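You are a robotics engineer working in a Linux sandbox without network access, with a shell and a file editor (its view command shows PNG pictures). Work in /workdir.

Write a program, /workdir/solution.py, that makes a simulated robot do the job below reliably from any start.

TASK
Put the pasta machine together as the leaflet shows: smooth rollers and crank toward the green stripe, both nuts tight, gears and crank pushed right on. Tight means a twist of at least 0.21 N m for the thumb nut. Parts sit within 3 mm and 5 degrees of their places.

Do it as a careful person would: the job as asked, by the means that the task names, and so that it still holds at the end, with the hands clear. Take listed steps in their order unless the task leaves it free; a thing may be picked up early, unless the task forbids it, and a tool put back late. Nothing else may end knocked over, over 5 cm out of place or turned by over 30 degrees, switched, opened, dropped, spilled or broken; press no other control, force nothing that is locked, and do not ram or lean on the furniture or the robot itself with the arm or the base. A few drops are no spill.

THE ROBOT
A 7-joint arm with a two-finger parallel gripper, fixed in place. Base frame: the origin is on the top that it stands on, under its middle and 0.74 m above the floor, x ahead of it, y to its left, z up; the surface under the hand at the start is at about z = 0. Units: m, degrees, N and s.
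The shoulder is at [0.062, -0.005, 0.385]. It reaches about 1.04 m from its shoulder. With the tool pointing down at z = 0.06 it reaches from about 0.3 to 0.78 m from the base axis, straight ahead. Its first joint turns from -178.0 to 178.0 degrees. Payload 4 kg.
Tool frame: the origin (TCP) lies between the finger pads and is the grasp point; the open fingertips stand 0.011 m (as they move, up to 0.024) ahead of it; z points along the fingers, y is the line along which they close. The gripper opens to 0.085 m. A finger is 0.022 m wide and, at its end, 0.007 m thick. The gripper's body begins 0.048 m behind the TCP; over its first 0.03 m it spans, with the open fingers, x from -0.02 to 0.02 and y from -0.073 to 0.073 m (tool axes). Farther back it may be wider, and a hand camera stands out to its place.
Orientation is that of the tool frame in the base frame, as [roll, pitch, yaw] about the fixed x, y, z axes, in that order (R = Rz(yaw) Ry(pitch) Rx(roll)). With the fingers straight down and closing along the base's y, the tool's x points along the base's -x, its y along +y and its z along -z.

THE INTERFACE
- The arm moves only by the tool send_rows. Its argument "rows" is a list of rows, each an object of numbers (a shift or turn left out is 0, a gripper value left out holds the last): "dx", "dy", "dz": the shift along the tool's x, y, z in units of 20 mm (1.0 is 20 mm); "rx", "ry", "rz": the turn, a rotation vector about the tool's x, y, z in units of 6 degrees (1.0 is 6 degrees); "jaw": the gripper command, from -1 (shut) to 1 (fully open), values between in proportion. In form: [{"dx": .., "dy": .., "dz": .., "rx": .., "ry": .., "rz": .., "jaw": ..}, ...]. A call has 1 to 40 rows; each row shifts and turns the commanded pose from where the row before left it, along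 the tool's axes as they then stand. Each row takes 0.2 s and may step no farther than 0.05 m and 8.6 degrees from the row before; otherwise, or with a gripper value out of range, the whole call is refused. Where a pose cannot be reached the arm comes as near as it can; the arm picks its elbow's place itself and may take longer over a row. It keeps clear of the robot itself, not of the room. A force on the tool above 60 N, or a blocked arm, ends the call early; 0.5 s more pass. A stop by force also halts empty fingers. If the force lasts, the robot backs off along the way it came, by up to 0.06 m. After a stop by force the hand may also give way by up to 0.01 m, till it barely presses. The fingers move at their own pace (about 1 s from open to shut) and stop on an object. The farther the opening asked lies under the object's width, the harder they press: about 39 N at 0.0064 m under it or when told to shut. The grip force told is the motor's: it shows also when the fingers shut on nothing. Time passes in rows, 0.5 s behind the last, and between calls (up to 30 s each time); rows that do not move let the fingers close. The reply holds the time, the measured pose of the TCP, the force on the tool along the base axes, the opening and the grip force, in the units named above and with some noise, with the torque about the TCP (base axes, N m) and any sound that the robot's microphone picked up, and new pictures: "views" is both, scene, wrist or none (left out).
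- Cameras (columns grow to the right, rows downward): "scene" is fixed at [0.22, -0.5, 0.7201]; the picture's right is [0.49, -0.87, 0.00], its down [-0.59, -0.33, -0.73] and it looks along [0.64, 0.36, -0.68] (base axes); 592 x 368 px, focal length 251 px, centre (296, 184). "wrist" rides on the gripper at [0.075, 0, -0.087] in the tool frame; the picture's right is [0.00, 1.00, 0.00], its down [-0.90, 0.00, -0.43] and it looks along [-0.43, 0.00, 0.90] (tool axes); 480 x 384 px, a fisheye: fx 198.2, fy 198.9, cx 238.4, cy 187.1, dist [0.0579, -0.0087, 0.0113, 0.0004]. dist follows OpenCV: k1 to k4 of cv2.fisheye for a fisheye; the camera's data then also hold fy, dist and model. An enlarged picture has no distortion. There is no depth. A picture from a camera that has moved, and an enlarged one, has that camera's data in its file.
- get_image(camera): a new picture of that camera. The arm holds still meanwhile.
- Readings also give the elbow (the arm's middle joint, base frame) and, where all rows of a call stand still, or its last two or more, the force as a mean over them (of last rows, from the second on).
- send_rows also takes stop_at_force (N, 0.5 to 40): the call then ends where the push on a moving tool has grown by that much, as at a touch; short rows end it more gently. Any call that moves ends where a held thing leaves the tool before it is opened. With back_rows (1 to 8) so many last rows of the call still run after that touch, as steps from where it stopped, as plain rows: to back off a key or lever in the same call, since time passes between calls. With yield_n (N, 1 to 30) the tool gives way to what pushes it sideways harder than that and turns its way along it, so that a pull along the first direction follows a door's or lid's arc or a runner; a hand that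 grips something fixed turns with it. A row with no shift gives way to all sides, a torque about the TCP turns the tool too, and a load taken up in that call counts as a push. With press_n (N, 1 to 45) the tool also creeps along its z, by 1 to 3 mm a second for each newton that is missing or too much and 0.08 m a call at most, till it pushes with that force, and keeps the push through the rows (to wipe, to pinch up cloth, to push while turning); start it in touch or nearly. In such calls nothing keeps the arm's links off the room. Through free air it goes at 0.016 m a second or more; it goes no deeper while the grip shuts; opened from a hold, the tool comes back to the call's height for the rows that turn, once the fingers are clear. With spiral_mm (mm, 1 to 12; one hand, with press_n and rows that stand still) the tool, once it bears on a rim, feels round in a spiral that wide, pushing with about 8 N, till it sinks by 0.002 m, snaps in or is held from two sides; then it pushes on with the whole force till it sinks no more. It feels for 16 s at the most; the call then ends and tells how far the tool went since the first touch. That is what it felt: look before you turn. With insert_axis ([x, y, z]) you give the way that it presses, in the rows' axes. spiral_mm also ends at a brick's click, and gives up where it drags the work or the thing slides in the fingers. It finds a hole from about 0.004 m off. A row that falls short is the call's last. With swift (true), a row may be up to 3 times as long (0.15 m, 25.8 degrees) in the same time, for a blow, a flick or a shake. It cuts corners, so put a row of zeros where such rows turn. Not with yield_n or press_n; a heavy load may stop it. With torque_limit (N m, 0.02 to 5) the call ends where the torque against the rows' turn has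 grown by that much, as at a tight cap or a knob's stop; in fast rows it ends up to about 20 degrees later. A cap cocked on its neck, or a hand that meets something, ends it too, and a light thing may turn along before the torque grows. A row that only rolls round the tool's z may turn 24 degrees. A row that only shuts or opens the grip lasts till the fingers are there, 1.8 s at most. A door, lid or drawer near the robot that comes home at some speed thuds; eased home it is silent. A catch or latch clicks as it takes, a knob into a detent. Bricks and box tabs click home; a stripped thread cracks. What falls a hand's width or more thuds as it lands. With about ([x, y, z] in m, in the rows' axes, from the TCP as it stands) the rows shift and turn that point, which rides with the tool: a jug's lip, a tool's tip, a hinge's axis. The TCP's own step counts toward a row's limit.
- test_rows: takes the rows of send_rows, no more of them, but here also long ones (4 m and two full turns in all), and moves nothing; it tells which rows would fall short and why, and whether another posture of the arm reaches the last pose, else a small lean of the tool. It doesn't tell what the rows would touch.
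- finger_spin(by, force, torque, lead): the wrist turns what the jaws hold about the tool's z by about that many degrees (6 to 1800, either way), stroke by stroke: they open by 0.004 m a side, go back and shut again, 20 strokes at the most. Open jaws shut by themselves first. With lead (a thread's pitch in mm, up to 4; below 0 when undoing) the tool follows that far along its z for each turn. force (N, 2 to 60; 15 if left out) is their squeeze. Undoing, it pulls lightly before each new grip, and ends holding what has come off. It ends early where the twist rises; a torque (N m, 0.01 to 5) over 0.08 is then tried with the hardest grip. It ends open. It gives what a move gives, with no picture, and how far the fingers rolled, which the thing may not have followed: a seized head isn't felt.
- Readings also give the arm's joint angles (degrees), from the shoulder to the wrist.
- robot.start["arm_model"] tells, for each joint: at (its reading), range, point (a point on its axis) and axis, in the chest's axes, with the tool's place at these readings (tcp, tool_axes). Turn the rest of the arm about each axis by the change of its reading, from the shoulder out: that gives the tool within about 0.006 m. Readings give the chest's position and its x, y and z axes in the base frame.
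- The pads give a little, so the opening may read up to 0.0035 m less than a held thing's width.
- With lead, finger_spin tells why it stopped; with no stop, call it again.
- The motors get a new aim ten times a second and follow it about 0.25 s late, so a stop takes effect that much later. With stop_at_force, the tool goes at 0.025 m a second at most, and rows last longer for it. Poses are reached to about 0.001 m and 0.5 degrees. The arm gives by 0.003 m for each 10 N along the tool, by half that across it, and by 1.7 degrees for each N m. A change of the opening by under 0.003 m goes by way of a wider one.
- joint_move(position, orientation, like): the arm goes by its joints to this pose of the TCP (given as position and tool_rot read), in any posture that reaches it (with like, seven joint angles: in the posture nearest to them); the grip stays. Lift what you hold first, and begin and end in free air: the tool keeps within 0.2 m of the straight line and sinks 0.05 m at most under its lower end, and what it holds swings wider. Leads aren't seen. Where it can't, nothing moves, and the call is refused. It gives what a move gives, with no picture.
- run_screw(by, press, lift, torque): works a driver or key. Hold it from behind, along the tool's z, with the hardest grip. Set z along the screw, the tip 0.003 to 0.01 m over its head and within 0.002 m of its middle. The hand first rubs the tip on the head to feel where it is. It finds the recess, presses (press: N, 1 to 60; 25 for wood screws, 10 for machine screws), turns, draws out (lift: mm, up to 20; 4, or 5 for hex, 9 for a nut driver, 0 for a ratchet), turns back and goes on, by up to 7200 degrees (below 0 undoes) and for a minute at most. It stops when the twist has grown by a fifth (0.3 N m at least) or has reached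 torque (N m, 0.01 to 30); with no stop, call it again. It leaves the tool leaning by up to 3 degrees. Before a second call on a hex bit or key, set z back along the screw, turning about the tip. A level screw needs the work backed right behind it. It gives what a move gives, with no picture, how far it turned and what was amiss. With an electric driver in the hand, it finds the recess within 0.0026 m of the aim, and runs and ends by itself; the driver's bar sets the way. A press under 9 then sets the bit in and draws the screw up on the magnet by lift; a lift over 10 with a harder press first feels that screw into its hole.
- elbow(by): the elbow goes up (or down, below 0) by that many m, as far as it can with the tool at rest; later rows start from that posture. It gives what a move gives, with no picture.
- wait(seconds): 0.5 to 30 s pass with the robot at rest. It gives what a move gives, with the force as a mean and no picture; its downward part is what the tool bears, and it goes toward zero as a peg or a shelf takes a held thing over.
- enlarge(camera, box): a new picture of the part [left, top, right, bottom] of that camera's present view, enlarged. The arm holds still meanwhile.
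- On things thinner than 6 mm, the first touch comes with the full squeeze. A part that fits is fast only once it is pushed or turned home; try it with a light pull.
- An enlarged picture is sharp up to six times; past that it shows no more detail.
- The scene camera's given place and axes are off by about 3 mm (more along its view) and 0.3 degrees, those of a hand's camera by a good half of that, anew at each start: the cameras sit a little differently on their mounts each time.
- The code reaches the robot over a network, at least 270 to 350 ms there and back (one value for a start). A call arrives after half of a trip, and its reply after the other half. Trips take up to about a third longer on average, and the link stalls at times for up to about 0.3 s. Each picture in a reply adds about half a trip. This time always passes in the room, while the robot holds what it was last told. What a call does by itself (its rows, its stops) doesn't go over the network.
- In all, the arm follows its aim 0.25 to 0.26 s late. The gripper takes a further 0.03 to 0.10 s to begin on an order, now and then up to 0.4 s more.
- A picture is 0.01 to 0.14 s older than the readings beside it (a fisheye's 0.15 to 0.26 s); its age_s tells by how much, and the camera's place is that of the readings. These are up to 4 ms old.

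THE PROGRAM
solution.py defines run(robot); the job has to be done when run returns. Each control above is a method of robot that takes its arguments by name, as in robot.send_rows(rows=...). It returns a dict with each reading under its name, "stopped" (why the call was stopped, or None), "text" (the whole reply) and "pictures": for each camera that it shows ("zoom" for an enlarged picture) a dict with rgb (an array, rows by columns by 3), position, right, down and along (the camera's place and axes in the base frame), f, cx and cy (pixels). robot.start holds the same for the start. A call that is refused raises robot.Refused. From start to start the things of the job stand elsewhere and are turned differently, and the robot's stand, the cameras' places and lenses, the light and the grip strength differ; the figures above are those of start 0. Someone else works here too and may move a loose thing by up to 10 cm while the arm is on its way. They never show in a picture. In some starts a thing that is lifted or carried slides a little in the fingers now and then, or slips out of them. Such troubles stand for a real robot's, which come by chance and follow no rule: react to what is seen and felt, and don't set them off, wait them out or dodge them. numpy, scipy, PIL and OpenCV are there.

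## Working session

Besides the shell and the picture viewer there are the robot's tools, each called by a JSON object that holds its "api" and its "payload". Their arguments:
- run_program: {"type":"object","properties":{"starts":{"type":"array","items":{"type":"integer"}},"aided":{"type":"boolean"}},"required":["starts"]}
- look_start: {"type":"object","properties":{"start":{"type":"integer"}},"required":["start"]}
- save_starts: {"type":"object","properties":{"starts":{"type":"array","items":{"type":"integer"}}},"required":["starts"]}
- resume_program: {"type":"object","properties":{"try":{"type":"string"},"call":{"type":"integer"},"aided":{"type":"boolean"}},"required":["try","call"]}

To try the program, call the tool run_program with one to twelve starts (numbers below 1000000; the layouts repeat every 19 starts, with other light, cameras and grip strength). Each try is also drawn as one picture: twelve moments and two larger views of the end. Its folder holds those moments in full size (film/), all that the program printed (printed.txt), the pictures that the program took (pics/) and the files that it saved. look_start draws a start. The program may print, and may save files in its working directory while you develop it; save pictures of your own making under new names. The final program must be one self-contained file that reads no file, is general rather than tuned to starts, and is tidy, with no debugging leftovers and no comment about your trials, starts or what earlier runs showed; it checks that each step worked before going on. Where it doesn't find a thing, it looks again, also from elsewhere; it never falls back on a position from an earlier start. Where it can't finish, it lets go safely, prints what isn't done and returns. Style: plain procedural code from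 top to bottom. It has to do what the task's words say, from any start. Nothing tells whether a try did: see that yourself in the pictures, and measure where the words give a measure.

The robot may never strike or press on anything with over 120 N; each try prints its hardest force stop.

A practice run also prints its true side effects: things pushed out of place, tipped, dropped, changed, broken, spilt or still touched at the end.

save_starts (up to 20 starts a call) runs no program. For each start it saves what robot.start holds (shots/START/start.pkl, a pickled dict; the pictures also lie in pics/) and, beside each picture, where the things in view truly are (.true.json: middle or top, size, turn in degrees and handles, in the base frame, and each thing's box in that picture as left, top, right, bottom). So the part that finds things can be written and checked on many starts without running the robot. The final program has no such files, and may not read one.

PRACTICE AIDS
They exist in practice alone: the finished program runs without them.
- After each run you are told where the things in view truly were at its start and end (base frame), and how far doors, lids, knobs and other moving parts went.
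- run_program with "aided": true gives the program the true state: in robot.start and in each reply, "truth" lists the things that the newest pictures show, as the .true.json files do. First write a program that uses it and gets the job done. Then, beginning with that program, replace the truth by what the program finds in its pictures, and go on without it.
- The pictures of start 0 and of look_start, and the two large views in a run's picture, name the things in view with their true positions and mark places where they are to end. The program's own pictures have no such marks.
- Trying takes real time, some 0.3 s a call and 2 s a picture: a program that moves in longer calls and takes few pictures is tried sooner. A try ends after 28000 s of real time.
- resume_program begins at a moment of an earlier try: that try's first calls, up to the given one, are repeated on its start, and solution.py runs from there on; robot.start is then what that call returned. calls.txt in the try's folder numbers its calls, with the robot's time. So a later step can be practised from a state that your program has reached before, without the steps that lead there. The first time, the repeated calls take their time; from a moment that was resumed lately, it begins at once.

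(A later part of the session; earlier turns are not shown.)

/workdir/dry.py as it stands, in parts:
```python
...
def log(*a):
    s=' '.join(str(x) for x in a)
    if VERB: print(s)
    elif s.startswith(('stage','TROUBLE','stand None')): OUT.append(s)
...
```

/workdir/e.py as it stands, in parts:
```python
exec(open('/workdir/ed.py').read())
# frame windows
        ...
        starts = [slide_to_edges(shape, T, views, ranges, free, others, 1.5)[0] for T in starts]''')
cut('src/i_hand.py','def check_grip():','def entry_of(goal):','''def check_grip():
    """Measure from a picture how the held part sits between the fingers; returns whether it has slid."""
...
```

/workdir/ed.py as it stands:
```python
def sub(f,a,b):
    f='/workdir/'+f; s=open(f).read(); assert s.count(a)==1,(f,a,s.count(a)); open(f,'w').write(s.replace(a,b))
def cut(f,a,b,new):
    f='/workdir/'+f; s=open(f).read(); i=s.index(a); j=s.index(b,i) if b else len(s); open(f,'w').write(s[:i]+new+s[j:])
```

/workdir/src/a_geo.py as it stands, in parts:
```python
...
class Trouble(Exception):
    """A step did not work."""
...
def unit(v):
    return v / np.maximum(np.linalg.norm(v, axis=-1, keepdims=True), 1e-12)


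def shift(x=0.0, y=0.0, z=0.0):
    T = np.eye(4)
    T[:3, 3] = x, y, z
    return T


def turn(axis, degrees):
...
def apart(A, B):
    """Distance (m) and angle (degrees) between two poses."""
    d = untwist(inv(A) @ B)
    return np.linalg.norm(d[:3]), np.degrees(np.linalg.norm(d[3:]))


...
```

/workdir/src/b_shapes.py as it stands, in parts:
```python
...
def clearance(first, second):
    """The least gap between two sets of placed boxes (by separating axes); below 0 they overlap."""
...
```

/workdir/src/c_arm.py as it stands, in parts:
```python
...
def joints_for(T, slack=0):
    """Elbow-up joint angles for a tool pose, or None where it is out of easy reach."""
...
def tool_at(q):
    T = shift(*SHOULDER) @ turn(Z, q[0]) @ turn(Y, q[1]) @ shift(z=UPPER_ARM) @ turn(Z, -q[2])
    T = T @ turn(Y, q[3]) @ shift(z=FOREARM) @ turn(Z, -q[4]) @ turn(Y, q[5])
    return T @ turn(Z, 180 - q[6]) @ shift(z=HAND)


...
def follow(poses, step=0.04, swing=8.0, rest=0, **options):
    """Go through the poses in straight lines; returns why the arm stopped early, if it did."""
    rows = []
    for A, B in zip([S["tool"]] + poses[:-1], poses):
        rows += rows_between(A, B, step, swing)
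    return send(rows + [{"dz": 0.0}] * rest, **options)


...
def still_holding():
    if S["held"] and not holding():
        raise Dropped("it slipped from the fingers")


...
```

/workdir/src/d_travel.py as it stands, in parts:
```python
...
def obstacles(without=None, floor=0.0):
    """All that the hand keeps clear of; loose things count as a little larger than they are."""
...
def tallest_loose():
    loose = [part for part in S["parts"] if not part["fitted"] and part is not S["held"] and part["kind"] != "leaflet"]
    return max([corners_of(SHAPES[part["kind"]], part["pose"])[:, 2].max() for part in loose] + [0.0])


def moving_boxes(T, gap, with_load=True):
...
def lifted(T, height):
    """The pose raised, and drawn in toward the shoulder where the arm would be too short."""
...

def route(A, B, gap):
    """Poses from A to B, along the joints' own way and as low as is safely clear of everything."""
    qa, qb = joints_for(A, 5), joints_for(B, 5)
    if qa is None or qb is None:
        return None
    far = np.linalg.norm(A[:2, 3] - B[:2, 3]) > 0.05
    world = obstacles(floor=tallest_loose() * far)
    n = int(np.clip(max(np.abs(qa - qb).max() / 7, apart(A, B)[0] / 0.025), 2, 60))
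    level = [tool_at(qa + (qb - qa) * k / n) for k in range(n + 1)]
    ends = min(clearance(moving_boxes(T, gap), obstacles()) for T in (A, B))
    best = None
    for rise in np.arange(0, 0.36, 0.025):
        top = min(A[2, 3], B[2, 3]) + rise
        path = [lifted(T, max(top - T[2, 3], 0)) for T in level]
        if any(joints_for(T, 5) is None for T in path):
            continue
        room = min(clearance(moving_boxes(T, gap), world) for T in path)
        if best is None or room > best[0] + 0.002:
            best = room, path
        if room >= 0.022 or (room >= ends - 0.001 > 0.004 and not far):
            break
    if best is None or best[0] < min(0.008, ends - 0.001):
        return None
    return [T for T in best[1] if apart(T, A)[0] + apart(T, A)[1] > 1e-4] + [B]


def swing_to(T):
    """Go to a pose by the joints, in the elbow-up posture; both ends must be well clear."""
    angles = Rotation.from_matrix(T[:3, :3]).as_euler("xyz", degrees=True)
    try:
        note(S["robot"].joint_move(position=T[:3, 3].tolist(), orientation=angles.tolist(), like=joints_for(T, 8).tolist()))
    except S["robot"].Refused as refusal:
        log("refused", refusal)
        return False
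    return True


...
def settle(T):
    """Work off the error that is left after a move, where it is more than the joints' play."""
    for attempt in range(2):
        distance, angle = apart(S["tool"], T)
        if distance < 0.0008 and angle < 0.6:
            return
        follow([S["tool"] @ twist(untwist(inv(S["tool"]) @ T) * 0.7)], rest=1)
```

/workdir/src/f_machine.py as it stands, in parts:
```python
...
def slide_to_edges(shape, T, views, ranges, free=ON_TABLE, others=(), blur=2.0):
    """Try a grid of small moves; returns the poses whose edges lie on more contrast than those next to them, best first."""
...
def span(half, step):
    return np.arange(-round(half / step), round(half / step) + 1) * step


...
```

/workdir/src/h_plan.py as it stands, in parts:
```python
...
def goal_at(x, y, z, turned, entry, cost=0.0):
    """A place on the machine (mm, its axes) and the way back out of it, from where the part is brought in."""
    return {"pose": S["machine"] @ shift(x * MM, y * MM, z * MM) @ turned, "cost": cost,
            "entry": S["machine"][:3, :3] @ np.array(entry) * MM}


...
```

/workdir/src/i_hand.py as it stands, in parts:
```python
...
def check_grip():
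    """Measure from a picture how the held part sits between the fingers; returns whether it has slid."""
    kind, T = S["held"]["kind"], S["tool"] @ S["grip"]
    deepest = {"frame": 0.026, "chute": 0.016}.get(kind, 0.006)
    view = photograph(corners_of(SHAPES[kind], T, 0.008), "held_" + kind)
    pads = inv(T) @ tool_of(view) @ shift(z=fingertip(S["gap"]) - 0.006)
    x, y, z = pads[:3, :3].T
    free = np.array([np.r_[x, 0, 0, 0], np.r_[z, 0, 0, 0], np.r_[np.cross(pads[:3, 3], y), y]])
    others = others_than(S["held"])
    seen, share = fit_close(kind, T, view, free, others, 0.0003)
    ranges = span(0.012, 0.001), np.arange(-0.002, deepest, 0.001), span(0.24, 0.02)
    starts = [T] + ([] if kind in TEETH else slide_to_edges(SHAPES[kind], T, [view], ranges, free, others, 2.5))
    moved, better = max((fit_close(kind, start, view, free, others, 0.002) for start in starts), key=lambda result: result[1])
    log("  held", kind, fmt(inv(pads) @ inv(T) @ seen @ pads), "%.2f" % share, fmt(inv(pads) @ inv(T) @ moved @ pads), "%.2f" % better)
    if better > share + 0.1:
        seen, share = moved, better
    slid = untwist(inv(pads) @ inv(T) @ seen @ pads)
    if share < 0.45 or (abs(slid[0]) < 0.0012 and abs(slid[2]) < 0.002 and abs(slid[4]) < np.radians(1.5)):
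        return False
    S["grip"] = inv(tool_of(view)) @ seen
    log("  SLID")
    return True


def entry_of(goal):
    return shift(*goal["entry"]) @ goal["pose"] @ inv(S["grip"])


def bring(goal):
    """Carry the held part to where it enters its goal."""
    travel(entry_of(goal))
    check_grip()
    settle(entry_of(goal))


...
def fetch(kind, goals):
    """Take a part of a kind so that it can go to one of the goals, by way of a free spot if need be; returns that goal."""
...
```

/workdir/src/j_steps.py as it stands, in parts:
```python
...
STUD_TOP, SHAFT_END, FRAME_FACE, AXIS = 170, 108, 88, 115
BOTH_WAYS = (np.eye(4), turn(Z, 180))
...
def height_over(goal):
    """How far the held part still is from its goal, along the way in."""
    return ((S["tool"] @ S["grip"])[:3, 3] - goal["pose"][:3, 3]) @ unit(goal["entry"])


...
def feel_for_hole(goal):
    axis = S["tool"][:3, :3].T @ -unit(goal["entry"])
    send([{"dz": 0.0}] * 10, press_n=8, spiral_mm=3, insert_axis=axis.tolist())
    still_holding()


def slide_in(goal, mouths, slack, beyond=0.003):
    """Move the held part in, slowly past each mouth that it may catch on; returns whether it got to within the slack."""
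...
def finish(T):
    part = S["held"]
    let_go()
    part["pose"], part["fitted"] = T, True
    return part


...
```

```bash
cd /workdir && cat src/j_steps.py
```

```text
# ---------------------------------------------------------------- the leaflet's steps

STUD_TOP, SHAFT_END, FRAME_FACE, AXIS = 170, 108, 88, 115
BOTH_WAYS = (np.eye(4), turn(Z, 180))
# The parts in the leaflet's order, with their places on the base (mm; x along the rollers, y away from the stripe).
BUILD = [("frame", -80, 0, 10), ("frame", 80, 0, 10), ("chute", 0, 0, 10), ("smooth", 0, -47, 103), ("smooth", 0, -22, 103),
         ("grooved", 0, 22, 103), ("grooved", 0, 47, 103), ("bar", -80, 0, 120.5), ("bar", 80, 0, 120.5), ("tie", 0, 0, 143),
         ("nut", -80, 0, 153), ("nut", 80, 0, 153), ("wheel", -95, -47, 103), ("wheel", -95, -22, 103),
         ("wheel", -95, 22, 103), ("wheel", -95, 47, 103), ("crank", 88, -47, 105)]


def make_room(step):
    """Shift each part that the next one on the machine would shut in, while it can still be reached."""
    built = [placed(S["machine"] @ shift(x * MM, y * MM, z * MM), SHAPES[kind]["boxes"]) for kind, x, y, z in BUILD]
    ground = [placed(np.eye(4), [TABLE] + STAND), placed(S["machine"], SHAPES["base"]["boxes"])]
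    for kind in sorted({family(kind) for kind, *place in BUILD[step + 1:]}):
        ways = [way for way in shifting_grasps(kind) if way["cost"] < 55]
        for part in loose_parts(kind):
            now, then = (can_pick(kind, part["pose"], ways, joined(ground + built[:n])) for n in (step, step + 1))
            if now and not then and in_sight(part):
                shift_aside(part, [way for way in ways if way["cost"] < 15], joined([obstacles(part)] + built))


def height_over(goal):
    """How far the held part still is from its goal, along the way in."""
    return ((S["tool"] @ S["grip"])[:3, 3] - goal["pose"][:3, 3]) @ unit(goal["entry"])


def advance(goal, until, force, step=0.005):
    """Move the held part straight along its way in till it is so far from the goal; returns whether it was stopped."""
    move = unit(goal["entry"]) * (until - height_over(goal))
    stopped = follow([shift(*move) @ S["tool"]], step=step, stop_at_force=force)
    still_holding()
    return stopped


def feel_for_hole(goal):
    axis = S["tool"][:3, :3].T @ -unit(goal["entry"])
    send([{"dz": 0.0}] * 10, press_n=8, spiral_mm=3, insert_axis=axis.tolist())
    still_holding()


def slide_in(goal, mouths, slack, beyond=0.003):
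    """Move the held part in, slowly past each mouth that it may catch on; returns whether it got to within the slack."""
    for attempt in range(3):
        stopped = None
        for mouth in mouths:
            if not stopped and height_over(goal) > mouth + 0.006:
                stopped = advance(goal, mouth + 0.004, 6)
            if not stopped and height_over(goal) > mouth - 0.002:
                stopped = advance(goal, max(mouth - 0.004, -beyond), 4 + 2 * attempt, 0.0015)
        log("  in", "%.1f" % (height_over(goal) / MM), bool(stopped))
        if height_over(goal) < slack:
            return True
        if attempt < 2:
            feel_for_hole(goal)
    return False


def insert(goal, mouths, slack=0.0018, beyond=0.003):
    """Bring the held part to its goal; where it catches, back out, look and try again."""
    for attempt in range(3):
        bring(goal)
        if slide_in(goal, mouths, slack, beyond):
            log("  seat", S["held"]["kind"], fmt(inv(goal["pose"]) @ S["tool"] @ S["grip"]))
            return
        advance(goal, np.linalg.norm(goal["entry"]), 25)
    raise Trouble("it did not go in")


def finish(T):
    part = S["held"]
    let_go()
    part["pose"], part["fitted"] = T, True
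    return part


def fit_on_studs(kind, x, z):
    """Slide a frame, a bearing bar or the tie bar down the studs."""
    goal = fetch(kind, [goal_at(x, 0, z, turned, (0, 0, STUD_TOP + 8 - z)) for turned in BOTH_WAYS])
    lugs = 13.5 * MM * (kind == "bar")
    insert(goal, [(STUD_TOP - z) * MM - lugs, lugs + 0.002, 0])
    finish(goal["pose"])


def fit_chute():
    goal = fetch("chute", [goal_at(0, 0, 10, turned, (0, 0, 170)) for turned in BOTH_WAYS])
    insert(goal, [0.004, 0])
    finish(goal["pose"])


def fit_roller(kind, y):
    """Lower a roller into its slots; beside another the hand leans away from that, and lets go a little early if it must."""
    goals = [goal_at(0, y, AXIS + higher, turn(X, roll) @ turned @ shift(z=-0.012), (0, 0, 42 - higher), abs(roll) / 3 + 3 * higher)
             for turned in BOTH_WAYS for roll in (0, -20, -35, -45, -55, 20, 35, 45) for higher in (0, 3, 6)]
    goal = fetch(kind, goals)
    insert(goal, [0.029, 0.02, 0], 0.003, 0.001)
    finish(S["machine"] @ shift(0, y * MM, 0.103))


def fit_nut(x):
    """Set a nut on its stud and spin it down till it is tight."""
    goal = fetch("nut", [goal_at(x, 0, 153, turn(Z, yaw), (0, 0, 25)) for yaw in range(0, 360, 18)])
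    insert(goal, [0.017, 0.009], 0.011)
    tight = False
    for attempt in range(5):
        why = note(S["robot"].finger_spin(by=1800, force=20, torque=0.3, lead=1.25))["stopped"] or ""
        log("  nut over", height_over(goal), why)
        slipped_at = re.search(r"about ([\d.]+) N m", why)
        tight = "rose to the torque" in why or (slipped_at and float(slipped_at.group(1)) > 0.25)
        if tight:
            break
    part, S["held"] = S["held"], None
    follow([S["tool"] @ shift(z=-0.04)], step=0.012)
    part["pose"], part["fitted"] = goal["pose"], True
    if not tight:
        raise Trouble("it did not come tight")


def push_home(side, y, face, home, gap):
    """Push along a shaft with the sides of the fingers; face and home (mm from the middle) are where the part ends now and should."""
    poses = [[S["machine"] @ shift(side * (x + 11) * MM, y * MM, 0.108) @ turn(Z, yaw) @ DOWN @ shift(z=-fingertip(gap))
              for x in (face + 4, home - 4)] for yaw in (0, 180)]
    poses = [pair for pair in poses if all(joints_for(T) is not None for T in pair)]
    if not poses:
        raise Trouble("it cannot be reached to be pushed on")
    outside, inside = min(poses, key=lambda pair: apart(pair[0], S["tool"])[1])
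    set_gap(gap)
    travel(shift(z=0.03) @ outside)
    follow([outside], step=0.005, rest=1, stop_at_force=5)
    for force in (5, 8, 11):
        follow([inside], step=0.0015, stop_at_force=force)
        reached = side * apply(inv(S["machine"]), S["tool"][:3, 3])[0] / MM - 11
        log("  pushed to", reached)
        if reached < home + 1.2:
            break
    follow([outside, shift(z=0.04) @ outside], step=0.01)
    if reached > home + 2:
        raise Trouble("it did not go right on")


def fit_gear(y):
    """Set a gear on the end of its shaft, then push it up to the frame."""
    goal = fetch("wheel", [goal_at(-SHAFT_END - 1, y, AXIS, turned @ shift(z=-0.012), (-15, 0, 0)) for turned in BOTH_WAYS])
    insert(goal, [0.006, 0], -0.001, 0.0025)
    part = finish(goal["pose"])
    push_home(-1, y, SHAFT_END + 8, FRAME_FACE + 14, 0.012)
    part["pose"] = S["machine"] @ shift(-0.095, y * MM, 0.103)


def crank_at(x, roll):
    return S["machine"] @ shift(x * MM, -0.047, AXIS * MM) @ turn(X, roll) @ shift(z=-0.01)


def fit_crank():
    """Set the crank on the front roller's shaft, lead it down by its handle, then push it up to the frame."""
    goals = []
    for roll in (30, 20, 10, 0, -10):
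        handle = np.array([apply(crank_at(91, angle), (0, 0.07, 0.01)) for angle in np.linspace(roll, -90, 13)])
        goals.append({"pose": crank_at(91, roll), "cost": abs(roll) / 5, "entry": S["machine"][:3, 0] * 0.027,
                      "onward": handle - handle[0]})
    goal = fetch("crank", goals)
    insert(goal, [0.017, 0], 0.003, 0.002)
    start = S["tool"]
    for k in range(0, 12, 3):
        follow([shift(*move) @ start for move in goal["onward"][k + 1:k + 4]], step=0.004, stop_at_force=15)
    part = finish(crank_at(91, -90))
    push_home(1, -47, FRAME_FACE + 38, FRAME_FACE + 28, 0.012)
    part["pose"] = crank_at(FRAME_FACE, -90)


def fit_part(kind, x, y, z):
    if kind == "chute":
        fit_chute()
    elif kind in ("smooth", "grooved"):
        fit_roller(kind, y)
    elif kind == "nut":
        fit_nut(x)
    elif kind == "wheel":
        fit_gear(y)
    elif kind == "crank":
        fit_crank()
    else:
        fit_on_studs(kind, x, z)
```

```bash
cd /workdir && for r in runs/019_*; do echo "== $r"; grep -E "^== MARK|^  in |SLID|DROPPED|TROUBLE" $r/log.txt | sed -e 's/== MARK //' -e 's/ call.*//' | tr '\n' ' ' | sed -e 's/  */ /g' -e 's/ True/T/g' -e 's/ False/F/g' -e 's/ in / /g'; echo; done; cat dry.py | head -120; cat dall.sh lg.sh
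```

```text
== runs/019_start19
setup frame1 0.5T frame2 0.3T chute 0.1T roller1 0.7T roller2 -1.0F roller3 0.2F roller4 TROUBLE Traceback (most recent 
== runs/019_start20
setup frame1 30.9T -0.4T frame2 DROPPED frame TROUBLE Traceback (most recent 
== runs/019_start21
setup frame1 3.7T -0.1T frame2 0.8T chute 12.9T 8.4T 8.1T 7.9T 7.5T 6.7T 9.4T 9.0T 8.9T TROUBLE Traceback (most recent 
== runs/019_start26
setup frame1 157.2T 0.4T frame2 0.4T chute DROPPED chute -0.1T roller1 0.8T roller2 -1.3F roller3 29.4T 15.9T -0.2F roller4 -0.9F bar1 15.5T 0.3F bar2 0.2T tie 0.1T nut1 8.0T nut2 7.8T gear1 -4.3F gear2 2.5T -7.5F gear3 -4.1F gear4 -2.7F crank -1.7F final end 
== runs/019_start29
setup frame1 5.7T 0.2T frame2 18.5T 18.0T 17.8T 18.2T 17.3T 16.9T DROPPED frame TROUBLE Traceback (most recent 
== runs/019_start33
setup frame1 0.1T frame2 0.1T chute 0.5T roller1 0.1T roller2 -1.9F roller3 1.0T roller4 -0.8F bar1 0.4T bar2 0.1T tie 0.1T nut1 8.1T nut2 DROPPED nut 15.4T 5.5F gear1 -3.5F gear2 -3.3F gear3 -3.5F gear4 3.1T -6.0F crank -1.3F final end 
# dry run of the planner: no physics, no pictures.  python3 dry.py MAINS layouts [seed]
exec(open('tdet.py').read().split("if __name__")[0])
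for f in sys.argv[1].split(','): exec(compile(open(f).read(),f,'exec'))
LAY=pickle.load(open('tmp/layouts.pkl','rb'))
KNOWN=[(470.5,-95.5,135),(540.7,-95.5,135),(540.7,95.5,45),(470.5,95.5,45),(540.5,166.5,45),(450,115,180),(450,315,180),(505.5,-60.3,135)]
OUT=[]
VERB='-v' in sys.argv
def log(*a):
    s=' '.join(str(x) for x in a)
    if VERB: print(s)
    elif s.startswith(('stage','TROUBLE','stand None')): OUT.append(s)
def trace(r): pass
def snap(*a,**k): pass
class Fake:
    class Refused(Exception): pass
    def __init__(s): s.T=flat(0.36,0.25,0,0.33)@DOWN; s.gap=0.085; s.t=0; s.calls=0
    def reply(s,stopped=None):
        q=joints_for(s.T,40); s.calls+=1; s.t+=0.9
        if q is None: OUT.append('unreachable'); q=np.zeros(7)
        return {'position':s.T[:3,3].copy(),'tool_rot':Rotation.from_matrix(s.T[:3,:3]).as_euler('xyz',degrees=True),'finger_gap':s.gap,'contact_force':[0,0,0],'wrist_torque':[0,0,0],'joint angles':q,'stopped':stopped,'text':''}
    def send_rows(s,rows,**o):
        for r in rows:
            d=np.array([r.get(k,0) for k in('dx','dy','dz')])*0.02
            s.T=s.T@twist(np.r_[d,np.radians(6)*np.array([r.get(k,0) for k in('rx','ry','rz')])])
            s.t+=max(0.2,np.linalg.norm(d)/0.025 if 'stop_at_force' in o else 0)
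            if 'jaw' in r:
                s.gap=(r['jaw']+1)*0.0425; s.t+=0.6
                if r['jaw']==-1: s.gap=s.last-OPEN
                s.last=s.gap
        return s.reply()
    def elbow(s,by): return s.reply()
    def finger_spin(s,**k): s.gap=0.042; return s.reply('the twist at the wrist rose to the torque asked for')
def photograph(*a,**k): S['robot'].t+=1; return {}
def refine(part,*a,**k): S['aim']=part; return 0.9
def fit_close(kind,T,*a): S["aim"]={"kind":kind}; return T,0.9
def after(k): pass
def check_grip(): S['robot'].t+=1
def look_again(part):
    return look_at_table(middle_of(part)*[1,1,0],0.19,0.38)
def survey(*a): OUT.append('SURVEY')
def layout(i,seed=0):
    M,P=LAY[i]; M=min((flat(x*MM,y*MM,a) for x,y,a in KNOWN),key=lambda K:apart(K,M)[0]+apart(K,M)[1]/100)
    S.clear(); S.update(held=None,mount=np.zeros(6),machine=M,table=M,robot=Fake())
    S['parts']=[{'kind':'base','pose':M,'fitted':True},{'kind':'leaflet','pose':M@shift(y=0.2),'fitted':False}]+[{'kind':k,'pose':T,'fitted':False} for k,T in P]
    rng=np.random.default_rng(seed*100+i)
    def free(kind,T,skip=None,gap=0.02):
        m=apply(inv(M),corners_of(SHAPES[kind],T))
        return m[:,1].min()>-0.25 and clearance(footprint(kind,T),joined([placed(np.eye(4),STAND)]+[footprint(p['kind'],p['pose']) for p in S['parts'] if p is not skip]))>gap
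    for k in range(300):
        if clearance(footprint('leaflet',S['parts'][1]['pose']),joined([footprint(p['kind'],p['pose']) for p in S['parts'][2:]]))>0.005: break
        S['parts'][1]['pose']=M@shift(rng.uniform(-0.08,0.08),rng.uniform(0.17,0.25))
    while True:
        T=M@shift(rng.uniform(-0.25,0.25),rng.uniform(-0.22,0.1))
        if free('nut',T): break
    S['parts'].append({'kind':'nut','pose':T,'fitted':False})
    if seed:
        for p in [S['parts'][j] for j in rng.permutation(np.arange(2,len(S['parts'])))[:5]]:
            for k in range(50):
                a=rng.uniform(0,6.28); r=rng.uniform(0.03,0.1); T=shift(r*np.cos(a),r*np.sin(a))@p['pose']@turn(Z,rng.uniform(-15,15))
                if free(p['kind'],T,p,0.015): p['pose']=T; break
    note(S['robot'].reply())
if __name__=='__main__':
  for i in eval(sys.argv[2]):
    layout(i,int(sys.argv[3]) if len(sys.argv)>3 and sys.argv[3].isdigit() else 0); OUT.clear(); t=time.time(); res=[]
    for name,step in STEPS[1:-1]:
        n=len(OUT); t1=time.time()
        try: step()
        except Trouble as e: OUT.append('TROUBLE %s'%e); S['held']=None
        if len(OUT)>n: res.append(name+': '+'; '.join(dict.fromkeys(o if VERB else (o[:6]+o.split()[1]+(' None' if o.endswith('None') else '') if o.startswith('stage') else o) for o in OUT[n:])))
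        if time.time()-t1>8: res.append('%s slow %.0f'%(name,time.time()-t1))
    print(i,'cpu %.0f sim %.0f calls %d'%(time.time()-t,S['robot'].t,S['robot'].calls),' | '.join(res),flush=True)
#!/bin/bash
# dall.sh [seed] [layouts]
L=${2:-list(range(19))}
python3 dry.py m1.py "($L)[0::2]" ${1:-0} > tmp/d0.txt 2>&1 &
python3 dry.py m1.py "($L)[1::2]" ${1:-0} > tmp/d1.txt 2>&1
wait; cat tmp/d0.txt tmp/d1.txt | sed 's/stage //g; s/TROUBLE/!!/g; s/it could not be taken/ntk/g; s/ calls [0-9]*//' | sort -n
#!/bin/bash
# lg.sh RUN [from-mark] : log without routine motion lines
f=$(ls -d runs/$1* | tail -1)/log.txt
sed -n "/MARK ${2:-}/,\$p" $f | grep -v "^   still" | awk '/^    #/ { if ($0 ~ /stopped|went|refus|spiral|click|thud|sound|crack|fell|slid/) print; next } {print}' | cut -c1-${W:-230}
```

```bash
cd /workdir && sed -n '/MARK frame1/,/MARK frame2/p;/MARK roller1/,/MARK roller2/p;/MARK nut2/,/MARK gear2/p' runs/019_start33/log.txt | cut -c1-150 | grep -v "^  part\|still" | awk '{ if ($1 ~ /^#/) print $1,$2,$3,$4,$5,$7,$8,$9,$(NF>20?21:NF); else print }' | head -120
```

```text
== MARK frame1 call 47 real 110
#48 t86 (-135.1 104.4 293.3 0.4 0.0 75.1) -23
plan frame (-155.9 33.0 0.0 | 0.0 0.0 7.0) ('(0.0 0.0 124.6 | 0.0 -0.0 90.0)', '(-80.0 -0.0 10.0 | 0.0 0.0 0.0)')
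#50 t89 (-135.4 104.4 293.1 0.4 0.0 75.1) 40
#51 t91 (-154.7 34.0 183.0 -0.2 -0.2 96.8) -20
  close frame (0.4 -0.2 0.0 | 0.0 0.0 0.0) 0.89
#53 t95 (-156.6 32.2 125.0 -0.1 0.3 97.2) 57
#54 t96 (-156.4 32.2 125.0 -0.1 0.3 97.2) -20
#55 t98 (-156.8 32.4 150.2 -0.1 0.3 97.2) -20
#56 t101 (-79.5 -1.6 302.9 0.0 0.3 90.0) q
  held frame (0.1 -0.0 0.2 | 0.0 0.1 0.0) 0.79
#58 t103 (-79.3 -0.5 303.6 0.0 0.3 90.0) 38
#59 t104 (-81.2 -1.2 303.4 0.1 0.3 90.0) -12
#60 t105 (-80.0 -1.4 298.5 0.0 0.3 90.0) g16.1/29
#61 t107 (-79.3 0.5 291.0 -0.0 0.4 90.0) g16.1/29
#62 t114 (-79.4 -0.3 141.1 0.0 0.3 90.0) 50
#63 t116 (-79.1 -1.7 135.1 0.1 0.3 90.0) q
#64 t117 (-79.1 -1.7 135.1 0.1 0.3 90.0) 50
  in 0.1 True
  seat frame (0.6 -1.0 0.1 | -0.0 0.1 0.0)
#65 t118 (-80.1 -1.2 135.1 0.1 0.3 90.0) 50
#66 t120 (-78.9 0.3 175.0 0.0 0.3 90.0) -13
  check frame (0.7 -1.2 -0.0 | 0.0 0.0 0.0) 0.87
== MARK frame2 call 68 real 163
== MARK roller1 call 117 real 286
#118 t228 (59.2 -92.8 290.1 0.3 0.2 15.3) 12
stage tie ('(-2.6 0.0 27.7 | 0.0 -10.0 0.0)', '(380.0 -60.0 0.0 | 0.0 0.0 0.0)')
#120 t230 (59.2 -92.8 290.0 0.3 0.1 15.3) 12
#121 t233 (-24.3 -110.6 88.7 -0.1 -10.0 0.9) 62
  close tie (-0.0 -0.4 0.0 | 0.0 0.0 0.0) 0.98
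#123 t237 (-16.3 -111.3 27.4 -0.1 -10.0 0.9) 0
#124 t238 (-16.3 -111.3 27.7 -0.1 -10.1 0.9) 0
#125 t240 (-15.4 -112.4 53.1 -0.1 -10.0 0.9) 0
#126 t246 (375.5 -58.8 56.1 0.3 -10.3 0.2) 47
  held tie (-0.0 -0.0 0.0 | 0.0 0.2 -0.0) 0.73
#128 t247 (375.8 -59.3 56.7 0.0 -9.9 -0.1) 28
#129 t248 (376.8 -60.5 57.6 0.0 -9.9 -0.1) g18.1/29
#130 t250 (376.8 -60.0 31.1 0.0 -9.9 -0.1) 26
#131 t252 (377.2 -59.3 27.7 0.0 -10.0 -0.1) 52
#132 t254 (377.2 -59.2 27.6 0.1 -10.0 -0.1) 26
#133 t256 (369.5 -59.5 66.9 0.0 -10.0 -0.1) q
#134 t262 (-229.6 -138.2 280.8 -6.2 10.3 0.0) -9
plan smooth (-285.8 -125.4 0.0 | 0.0 0.0 0.4) ('(6.7 0.0 29.8 | 0.0 20.0 0.0)', '(0.0 -47.0 103.0 | 0.0 0.0 0.0)')
#136 t264 (-229.6 -138.3 280.8 -6.2 10.3 0.0) -9
#137 t266 (-258.1 -123.7 82.1 0.3 19.7 0.3) q
#138 t268 (-258.3 -123.9 82.4 0.2 19.8 0.3) 73
#139 t270 (-257.3 -124.3 87.9 -0.1 20.3 0.2) -5
  close smooth (0.3 -0.1 0.0 | 0.0 0.0 0.0) 0.54
#141 t274 (-277.4 -125.8 31.6 -0.2 19.8 0.1) -7
#142 t275 (-277.1 -125.6 30.8 -0.1 19.7 0.7) 81
#143 t276 (-278.1 -126.2 54.9 -0.2 19.7 0.7) -7
#144 t281 (6.5 -46.0 177.0 0.4 19.7 -0.4) 17
  held smooth (0.4 -0.0 -0.0 | 0.0 0.1 -0.0) 0.59
#146 t283 (7.5 -46.8 177.0 -0.1 19.8 -0.1) 38
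#147 t284 (8.2 -47.9 167.4 -0.0 19.8 -0.1) 17
#148 t286 (8.1 -47.4 158.9 -0.1 19.8 0.0) 17
#149 t288 (8.3 -48.3 152.0 -0.0 19.6 0.1) g23.3/29
#150 t289 (9.3 -48.3 138.4 -0.0 19.8 0.0) q
#151 t291 (8.5 -48.2 134.7 -0.0 19.9 0.1) 17
  in 0.1 True
  seat smooth (0.4 -1.2 0.1 | -0.0 0.1 0.1)
#152 t292 (8.7 -49.5 134.7 -0.0 19.8 0.0) 43
#153 t294 (21.0 -48.1 174.1 -0.1 19.9 0.0) q
  check smooth (0.1 -0.9 -2.5 | 0.0 0.0 0.0) 0.85
== MARK roller2 call 155 real 364
== MARK nut2 call 323 real 1007
#324 t808 (194.9 -89.0 293.5 -0.2 0.0 44.9) 12
plan nut (145.3 -143.6 0.0 | 0.0 0.0 0.0) ('(-0.0 0.0 27.0 | 0.0 -0.0 0.0)', '(80.0 0.0 153.0 | 0.0 0.0 0.0)')
#326 t810 (194.9 -89.0 293.3 -0.2 0.0 44.9) 22
#327 t813 (146.4 -147.1 86.5 0.2 0.3 0.1) 18
  close nut (0.2 -0.3 0.0 | 0.0 0.0 0.0) 0.79
#329 t816 (146.3 -143.9 25.5 0.1 -0.2 0.1) q
#330 t818 (145.2 -143.7 25.5 -0.0 -0.1 0.1) q
#331 t819 (146.1 -143.3 51.8 -0.0 -0.1 0.2) 17
#332 t821 (144.6 -144.8 57.3 -0.4 0.1 0.1) 17
#333 t822 (146.4 -141.6 53.7 0.1 -0.2 0.1) 53
DROPPED nut
#336 t824 (146.6 -143.3 112.5 0.0 -0.1 0.1) 18
#337 t826 (146.6 -143.3 112.4 0.1 -0.1 0.1) g85.3/0
#338 t831 (-278.5 -163.5 336.1 -20.5 12.4 -32.0) 64
#340 t834 (-57.9 -168.4 351.5 -0.0 0.0 -15.1) 3
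#342 t838 (203.7 -146.9 353.4 -0.1 0.2 0.4) 26
#344 t842 (455.2 -113.7 353.6 -0.2 -0.3 30.4) 49
#346 t844 (435.7 -5.9 354.2 0.2 0.0 30.4) 47
#348 t848 (188.9 92.0 350.4 -0.3 0.2 -30.3) q
#349 t850 (187.8 87.8 354.6 0.4 -0.1 -29.8) 18
#351 t853 (-74.4 78.4 354.3 -0.1 -0.0 -44.7) g85.3/0
#353 t855 (-74.3 78.3 354.6 -0.1 0.1 -44.7) g85.3/0
#354 t859 (-378.3 70.5 342.6 -20.1 13.3 -47.3) -27
#356 t870 (222.7 -145.0 292.5 0.1 -0.1 0.2) 28
plan nut (146.6 -145.2 0.0 | 0.0 0.0 0.0) ('(-0.0 0.0 27.0 | 0.0 -0.0 0.0)', '(80.0 0.0 153.0 | 0.0 0.0 0.0)')
#358 t872 (222.7 -145.0 292.5 0.1 -0.1 0.2) 28
#359 t875 (146.8 -145.2 85.5 0.1 -0.1 0.2) q
  close nut (-0.2 -0.0 0.0 | 0.0 0.0 0.0) 0.74
#361 t879 (145.9 -144.5 27.0 -0.4 0.0 -0.3) 56
#362 t880 (146.1 -144.5 27.1 -0.4 0.0 -0.3) g27.3/29
#363 t882 (144.7 -146.0 53.7 -0.4 0.0 -0.3) q
#364 t886 (81.9 0.9 206.2 0.2 0.1 0.1) 2
  held nut (0.0 0.0 0.0 | -0.0 -0.1 0.0) 0.76
#366 t887 (80.7 -0.8 205.9 0.2 0.1 0.1) q
#367 t888 (79.0 -0.8 203.9 0.2 0.1 0.1) q
#368 t889 (78.0 -0.5 201.7 0.2 0.1 0.1) 31
#369 t892 (79.2 -0.6 195.4 0.2 0.1 0.1) 2
  in 15.4 True
#370 t908 (80.0 0.3 185.5 -0.7 1.9 -0.5) 3
  in 5.5 False
  seat nut (-0.5 -0.0 5.5 | -0.7 1.9 -0.5)
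#371 t971 (80.4 0.2 184.2 -0.3 -2.0 -170.9) q
  nut over 0.004227156438794066 
#372 t1044 (80.4 -0.2 182.8 -0.9 -2.6 -171.3) 45
  nut over 0.002845846659062762 
#373 t1102 (80.9 -0.0 181.5 -1.2 2.3 -41.1) 15
  nut over 0.0015065763948948763 the twist at the wrist rose to the torque asked for
#374 t1104 (83.5 -0.5 221.6 -1.3 2.3 -41.1) q
  check nut (-0.8 0.8 2.3 | 0.0 0.0 0.0) 0.76
== MARK gear1 call 376 real 1462
#377 t1106 (83.3 -0.5 221.6 -1.2 2.3 -41.1) 8
#378 t1110 (-84.9 -194.7 293.4 0.0 0.0 -44.7) 2
plan wheel (-137.4 -142.7 0.0 | 0.0 0.0 0.0) None
stand ('(11.7 -9.8 25.6 | 0.0 -50.0 140.0)', '(180.0 -120.0 0.0 | 0.0 0.0 -30.0)')
```

```bash
cd /workdir && for r in 20 26 29 33; do echo == $r; grep -B9 "^DROPPED" runs/019_start$r/log.txt | sed -e 's/ M \[[^]]*\]//' -e 's/ q [-0-9 ]*/ /' | cut -c1-190; done; head -30 runs/019_start33/calls.txt
```

```text
== 20
    #77 t171 (148.8 48.9 148.9 | 0.0 0.0 -95.5) F [-0.1  0.2 -3.9] g16.0/41 
    #78 t180 (101.0 6.2 324.5 | -0.3 -0.2 131.5) F [-0.8  0.2 -3.7] g16.0/41 
    #79 t184 (79.5 -1.3 303.4 | -0.2 -0.1 89.9) F [ 0.  -0.4 -3.9] g16.0/41 
  held frame (-0.9 0.0 0.2 | 0.0 -0.1 -0.0) 0.79
    #81 t186 (81.3 -0.6 301.7 | -0.2 -0.1 90.0) F [ 1.1 -0.3 -3.5] g16.0/41 
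    #82 t187 (80.3 -0.4 302.7 | 0.3 -0.1 89.9) F [-0.5  0.4 -3.7] g16.0/41 
    #83 t188 (80.3 -0.9 296.8 | 0.3 -0.2 89.9) F [ 0.6 -0.1 -3.1] g16.0/41 
    #84 t190 (80.3 -0.7 290.5 | 0.4 -0.1 89.9) F [-0.1  0.6 -3. ] g16.0/41 
    #85 t193 (80.5 -0.7 231.4 | 0.3 -0.2 90.0) F [0.3 0.1 0.6] g0.0/33 heard: thud stopped in row 14: the held thing left the tool
DROPPED frame
== 26
plan chute (-325.4 108.6 0.0 | 0.0 0.0 122.7) ('(18.8 0.0 73.9 | 0.0 20.0 180.0)', '(0.0 0.0 10.0 | 0.0 0.0 180.0)')
    #99 t212 (-272.1 160.9 292.9 | 0.3 -0.1 44.9) F [-1.  -0.4  0.7] g19.8/0 
    #100 t217 (-325.0 105.6 130.7 | 0.1 19.9 -57.6) F [ 0.4 -0.   0.3] g19.8/0 
  close chute (-0.4 -0.1 0.0 | 0.0 0.0 -0.1) 0.85
    #102 t221 (-336.4 125.3 75.2 | 0.1 19.9 -57.5) F [-0.2  0.1  0.7] g19.8/0 
    #103 t222 (-336.3 125.2 75.4 | 0.1 19.9 -57.0) F [ 0.7 -0.  -0.1] g11.7/36 
    #104 t224 (-335.5 123.8 100.7 | -0.0 19.9 -57.1) F [ 0.8  0.5 -1. ] g11.7/36 
    #105 t227 (-308.6 131.9 270.0 | -0.4 19.9 -57.1) F [ 0.6 -1.3  0.9] g0.0/29 stopped in row 8: the held thing left the tool
    #106 t228 (-308.3 132.7 268.1 | -0.2 19.9 -57.1) F [-0.4  0.6 -0.1] g0.0/29 
DROPPED chute
== 29
  in 16.9 True
    #103 t267 (80.6 0.9 304.9 | 0.3 1.9 90.5) F [ 0.5  0.8 -2.8] g16.0/33 
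    #104 t268 (80.1 -1.0 302.2 | -0.2 0.2 90.0) F [ 0.9 -1.8 -3.4] g16.0/33 
  held frame (-0.3 -0.0 -0.2 | -0.0 -0.3 -0.0) 0.44
    #106 t270 (80.1 0.1 301.8 | -0.1 0.3 90.1) F [ 0.1 -1.8 -2.3] g16.0/33 
    #107 t272 (80.4 0.7 302.9 | 0.1 -0.1 90.1) F [ 0.3 -2.  -3.7] g16.0/33 
    #108 t272 (79.8 1.1 297.7 | 0.2 0.0 90.1) F [-0.5 -1.9 -3.4] g16.0/33 
    #109 t274 (80.2 1.7 291.4 | 0.2 -0.2 90.1) F [ 0.3 -1.8 -3.8] g16.0/33 
    #110 t279 (79.2 1.8 212.9 | 0.2 -0.4 90.1) F [ 0.3 -0.4 -0.9] g0.4/27 stopped in row 18: the held thing left the tool
DROPPED frame
== 33
plan nut (145.3 -143.6 0.0 | 0.0 0.0 0.0) ('(-0.0 0.0 27.0 | 0.0 -0.0 0.0)', '(80.0 0.0 153.0 | 0.0 0.0 0.0)')
    #326 t810 (194.9 -89.0 293.3 | -0.2 0.0 44.9) F [-0.   0.3  0.5] g35.5/0 
    #327 t813 (146.4 -147.1 86.5 | 0.2 0.3 0.1) F [0.1 0.6 0.1] g35.5/0 
  close nut (0.2 -0.3 0.0 | 0.0 0.0 0.0) 0.79
    #329 t816 (146.3 -143.9 25.5 | 0.1 -0.2 0.1) F [ 0.3 -0.3  0.2] g35.5/0 
    #330 t818 (145.2 -143.7 25.5 | -0.0 -0.1 0.1) F [ 0.7 -0.6  0.3] g28.2/28 
    #331 t819 (146.1 -143.3 51.8 | -0.0 -0.1 0.2) F [-0.3 -0.   0.2] g26.4/2 
    #332 t821 (144.6 -144.8 57.3 | -0.4 0.1 0.1) F [-0.6 -2.7  2.4] g0.0/23 stopped in row 2: the held thing left the tool
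    #333 t822 (146.4 -141.6 53.7 | 0.1 -0.2 0.1) F [-0.4 -0.4 -0.1] g0.0/23 
DROPPED nut
1 1.3 s send_rows
2 4.3 s joint_move
3 4.6 s get_image
4 7.1 s send_rows
5 7.4 s enlarge
6 9.7 s send_rows
7 10.9 s send_rows
8 11.2 s enlarge
9 11.6 s enlarge
10 12.1 s enlarge
11 18.2 s send_rows
12 19.4 s send_rows
13 19.7 s enlarge
14 20.1 s enlarge
15 20.6 s enlarge
16 24.5 s send_rows
17 25.7 s send_rows
18 26.0 s enlarge
19 26.4 s enlarge
20 26.9 s enlarge
21 28.9 s elbow
22 34.9 s send_rows
23 36.1 s send_rows
24 36.4 s enlarge
25 36.8 s enlarge
26 37.2 s enlarge
27 38.9 s send_rows
28 41.1 s elbow
29 47.1 s send_rows
30 47.4 s enlarge
```

```bash
cd /workdir && cat > e6.py <<'EOF'
exec(open('/workdir/ed.py').read())
cut('src/j_steps.py','def advance(','def feel_for_hole(','''def pose_over(goal, height):
    return shift(*unit(goal["entry"]) * height) @ goal["pose"] @ inv(S["grip"])


def advance(goal, until, force, mouths=()):
    """Move the held part straight along its way in, slowly past each mouth, till it is so far from the goal."""
    heights = [height_over(goal)]
    while len(heights) == 1 or abs(heights[-1] - until) > 1e-6:
        step = 0.0015 if any(-0.003 < heights[-1] - mouth < 0.008 for mouth in mouths) else 0.005
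        heights.append(heights[-1] + np.clip(until - heights[-1], -step, step))
    follow([shift(*unit(goal["entry"]) * (height - heights[0])) @ S["tool"] for height in heights[1:]], stop_at_force=force)
    still_holding()


''')
cut('src/j_steps.py','def slide_in(','def finish(','''def slide_in(goal, mouths, slack, beyond):
    """Move the held part in past each mouth that it may catch on; returns whether it got to within the slack."""
    if not follow([pose_over(goal, mouths[0] + 0.005)], step=0.005, rest=1, stop_at_force=6):
        settle(pose_over(goal, mouths[0] + 0.005))
    still_holding()
    for attempt, force in enumerate((4.5, 7, 7, 8)):
        advance(goal, -beyond, force, mouths)
        log("  in", "%.1f" % (height_over(goal) / MM))
        stuck = attempt > 0 or any(abs(height_over(goal) - mouth) < 0.003 for mouth in mouths[:-1])
        if stuck and height_over(goal) >= slack:
            check_grip()
        if height_over(goal) < slack:
            return True
        if stuck and attempt < 3:
            feel_for_hole(goal)
    return False


def insert(goal, mouths, slack=0.0018, beyond=0.003):
    """Bring the held part to its goal; where it catches, back out, look and try again."""
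    for attempt in range(3):
        bring(goal)
        if slide_in(goal, mouths, slack, beyond):
            log("  seat", S["held"]["kind"], fmt(inv(goal["pose"]) @ S["tool"] @ S["grip"]))
            return
        advance(goal, np.linalg.norm(goal["entry"]), 25)
    raise Trouble("it did not go in")


''')
sub('src/j_steps.py','''    goal = fetch(kind, [goal_at(x, 0, z, turned, (0, 0, STUD_TOP + 8 - z)) for turned in BOTH_WAYS])''','''    over = STUD_TOP + (26 if kind == "frame" else 12) - z
    goal = fetch(kind, [goal_at(x, 0, z, turned, (0, 0, over)) for turned in BOTH_WAYS])''')
sub('src/j_steps.py','''    insert(goal, [(STUD_TOP - z) * MM - lugs, lugs + 0.002, 0])''','''    insert(goal, [(STUD_TOP - z) * MM - lugs] + ([lugs + 0.002] if lugs else []) + [0])''')
sub('src/j_steps.py','''for roll in (0, -20, -35, -45, -55, 20, 35, 45) for higher in (0, 3, 6)]
    goal = fetch(kind, goals)
    insert(goal, [0.029, 0.02, 0], 0.003, 0.001)''','''for roll in (0, -20, -28, -35, -45, -55, 20, 35, 45) for higher in (0, 3, 6, 9, 12)]
    goal = fetch(kind, goals)
    still_in = np.linalg.norm(goal["entry"]) - 0.042
    insert(goal, [0.029 + still_in, 0.02 + still_in, 0], 0.003, 0.001)''')
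sub('src/j_steps.py','turn(Z, yaw), (0, 0, 25))','turn(Z, yaw), (0, 0, 29))')
sub('src/i_hand.py','''    check_grip()
    settle(entry_of(goal))
''','''    check_grip()
''')
sub('src/i_hand.py','''    ranges = span(0.012, 0.001), np.arange(-0.002, deepest, 0.001), span(0.24, 0.02)
    starts = [T] + ([] if kind in TEETH else slide_to_edges(SHAPES[kind], T, [view], ranges, free, others, 2.5))
''','''    ranges = span(0.012, 0.001), np.arange(-0.002, deepest, 0.001), span(0.24, 0.02)
    starts = [T] + ([] if kind in TEETH or share > 0.75 else slide_to_edges(SHAPES[kind], T, [view], ranges, free, others, 2.5))
''')
cut('src/d_travel.py','def route(','def swing_to(','''def kept_low(path, lowest, gap, world):
    """The path brought down, so that a load is raised only where it has to pass over something."""
    heights = []
    for T in path:
        while T[2, 3] - 0.02 > lowest and joints_for(shift(z=-0.02) @ T) is not None:
            if clearance(moving_boxes(shift(z=-0.02) @ T, gap), world) < 0.022:
                break
            T = shift(z=-0.02) @ T
        heights.append(T[2, 3])
    heights = maximum_filter(np.r_[heights[:-1], path[-1][2, 3]], 5)
    heights = np.minimum(np.maximum.accumulate(heights), np.maximum.accumulate(heights[::-1])[::-1])
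    return [shift(z=min(height - T[2, 3], 0)) @ T for height, T in zip(heights, path)]


def route(A, B, gap):
    """Poses from A to B, along the joints' own way and as low as is safely clear of everything."""
    qa, qb = joints_for(A, 5), joints_for(B, 5)
    if qa is None or qb is None:
        return None
    far = np.linalg.norm(A[:2, 3] - B[:2, 3]) > 0.05
    world = obstacles(floor=tallest_loose() * far)
    n = int(np.clip(max(np.abs(qa - qb).max() / 7, apart(A, B)[0] / 0.025), 2, 60))
    level = [tool_at(qa + (qb - qa) * k / n) for k in range(n + 1)]
    ends = min(clearance(moving_boxes(T, gap), obstacles()) for T in (A, B))
    best = None
    for rise in np.arange(0, 0.36, 0.025):
        top = min(A[2, 3], B[2, 3]) + rise
        path = [lifted(T, max(top - T[2, 3], 0)) for T in level]
        if any(joints_for(T, 5) is None for T in path):
            continue
        room = min(clearance(moving_boxes(T, gap), world) for T in path)
        if best is None or room > best[0] + 0.002:
            best = room, path
        if room >= 0.022 or (room >= ends - 0.001 > 0.004 and not far):
            break
    if best is None or best[0] < min(0.008, ends - 0.001):
        return None
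    path = kept_low(best[1], min(A[2, 3], B[2, 3]), gap, world) if S["held"] else best[1]
    return [T for T in path if apart(T, A)[0] + apart(T, A)[1] > 1e-4] + [B]


''')
sub('dry.py','M@shift(rng.uniform(-0.08,0.08),rng.uniform(0.17,0.25))','M@shift(rng.uniform(-0.12,0.1),rng.uniform(0.15,0.24))@turn(Z,rng.uniform(-8,8))')
sub('dry.py',"""    for k in range(300):
        if clearance""","""    for k in range(300):
        if (k or not seed) and clearance""")
EOF
python3 e6.py && cat ed.py && time ./dall.sh 1
```

```text
def sub(f,a,b):
    f='/workdir/'+f; s=open(f).read(); assert s.count(a)==1,(f,a,s.count(a)); open(f,'w').write(s.replace(a,b))
def cut(f,a,b,new):
    f='/workdir/'+f; s=open(f).read(); i=s.index(a); j=s.index(b,i) if b else len(s); open(f,'w').write(s[:i]+new+s[j:])
0 cpu 18 sim 935 chute: chute None; bar; drag-105 | nut1: nut
1 cpu 22 sim 986 chute: chute | roller1: tie | nut1: nut | crank: crank
2 cpu 14 sim 930 nut1: nut | crank: crank
3 cpu 13 sim 875 roller1: tie
4 cpu 17 sim 889 nut1: nut
5 cpu 13 sim 937 nut1: nut | crank: crank
6 cpu 16 sim 868 nut1: nut
7 cpu 12 sim 834 chute: chute None; drag45
8 cpu 18 sim 911 nut1: nut
9 cpu 19 sim 883 roller1: tie | nut1: nut
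10 cpu 21 sim 951 chute: chute | roller1: tie | crank: crank
11 cpu 22 sim 979 chute: chute | nut1: nut | crank: crank
12 cpu 24 sim 997 chute: chute | roller1: tie | nut2: nut | crank: crank
13 cpu 32 sim 962 roller1: tie | bar1: bar None | bar2: bar None; nut; SURVEY; !! ntk | nut2: nut | crank: crank
14 cpu 22 sim 939 chute: chute | roller1: tie | crank: crank
15 cpu 18 sim 817 
16 cpu 17 sim 808 
17 cpu 19 sim 969 chute: chute | roller1: tie | crank: crank
18 cpu 16 sim 997 chute: chute | roller1: tie | nut1: nut | crank: crank
real	3m4.857s
user	5m52.061s
sys	0m0.343s
```

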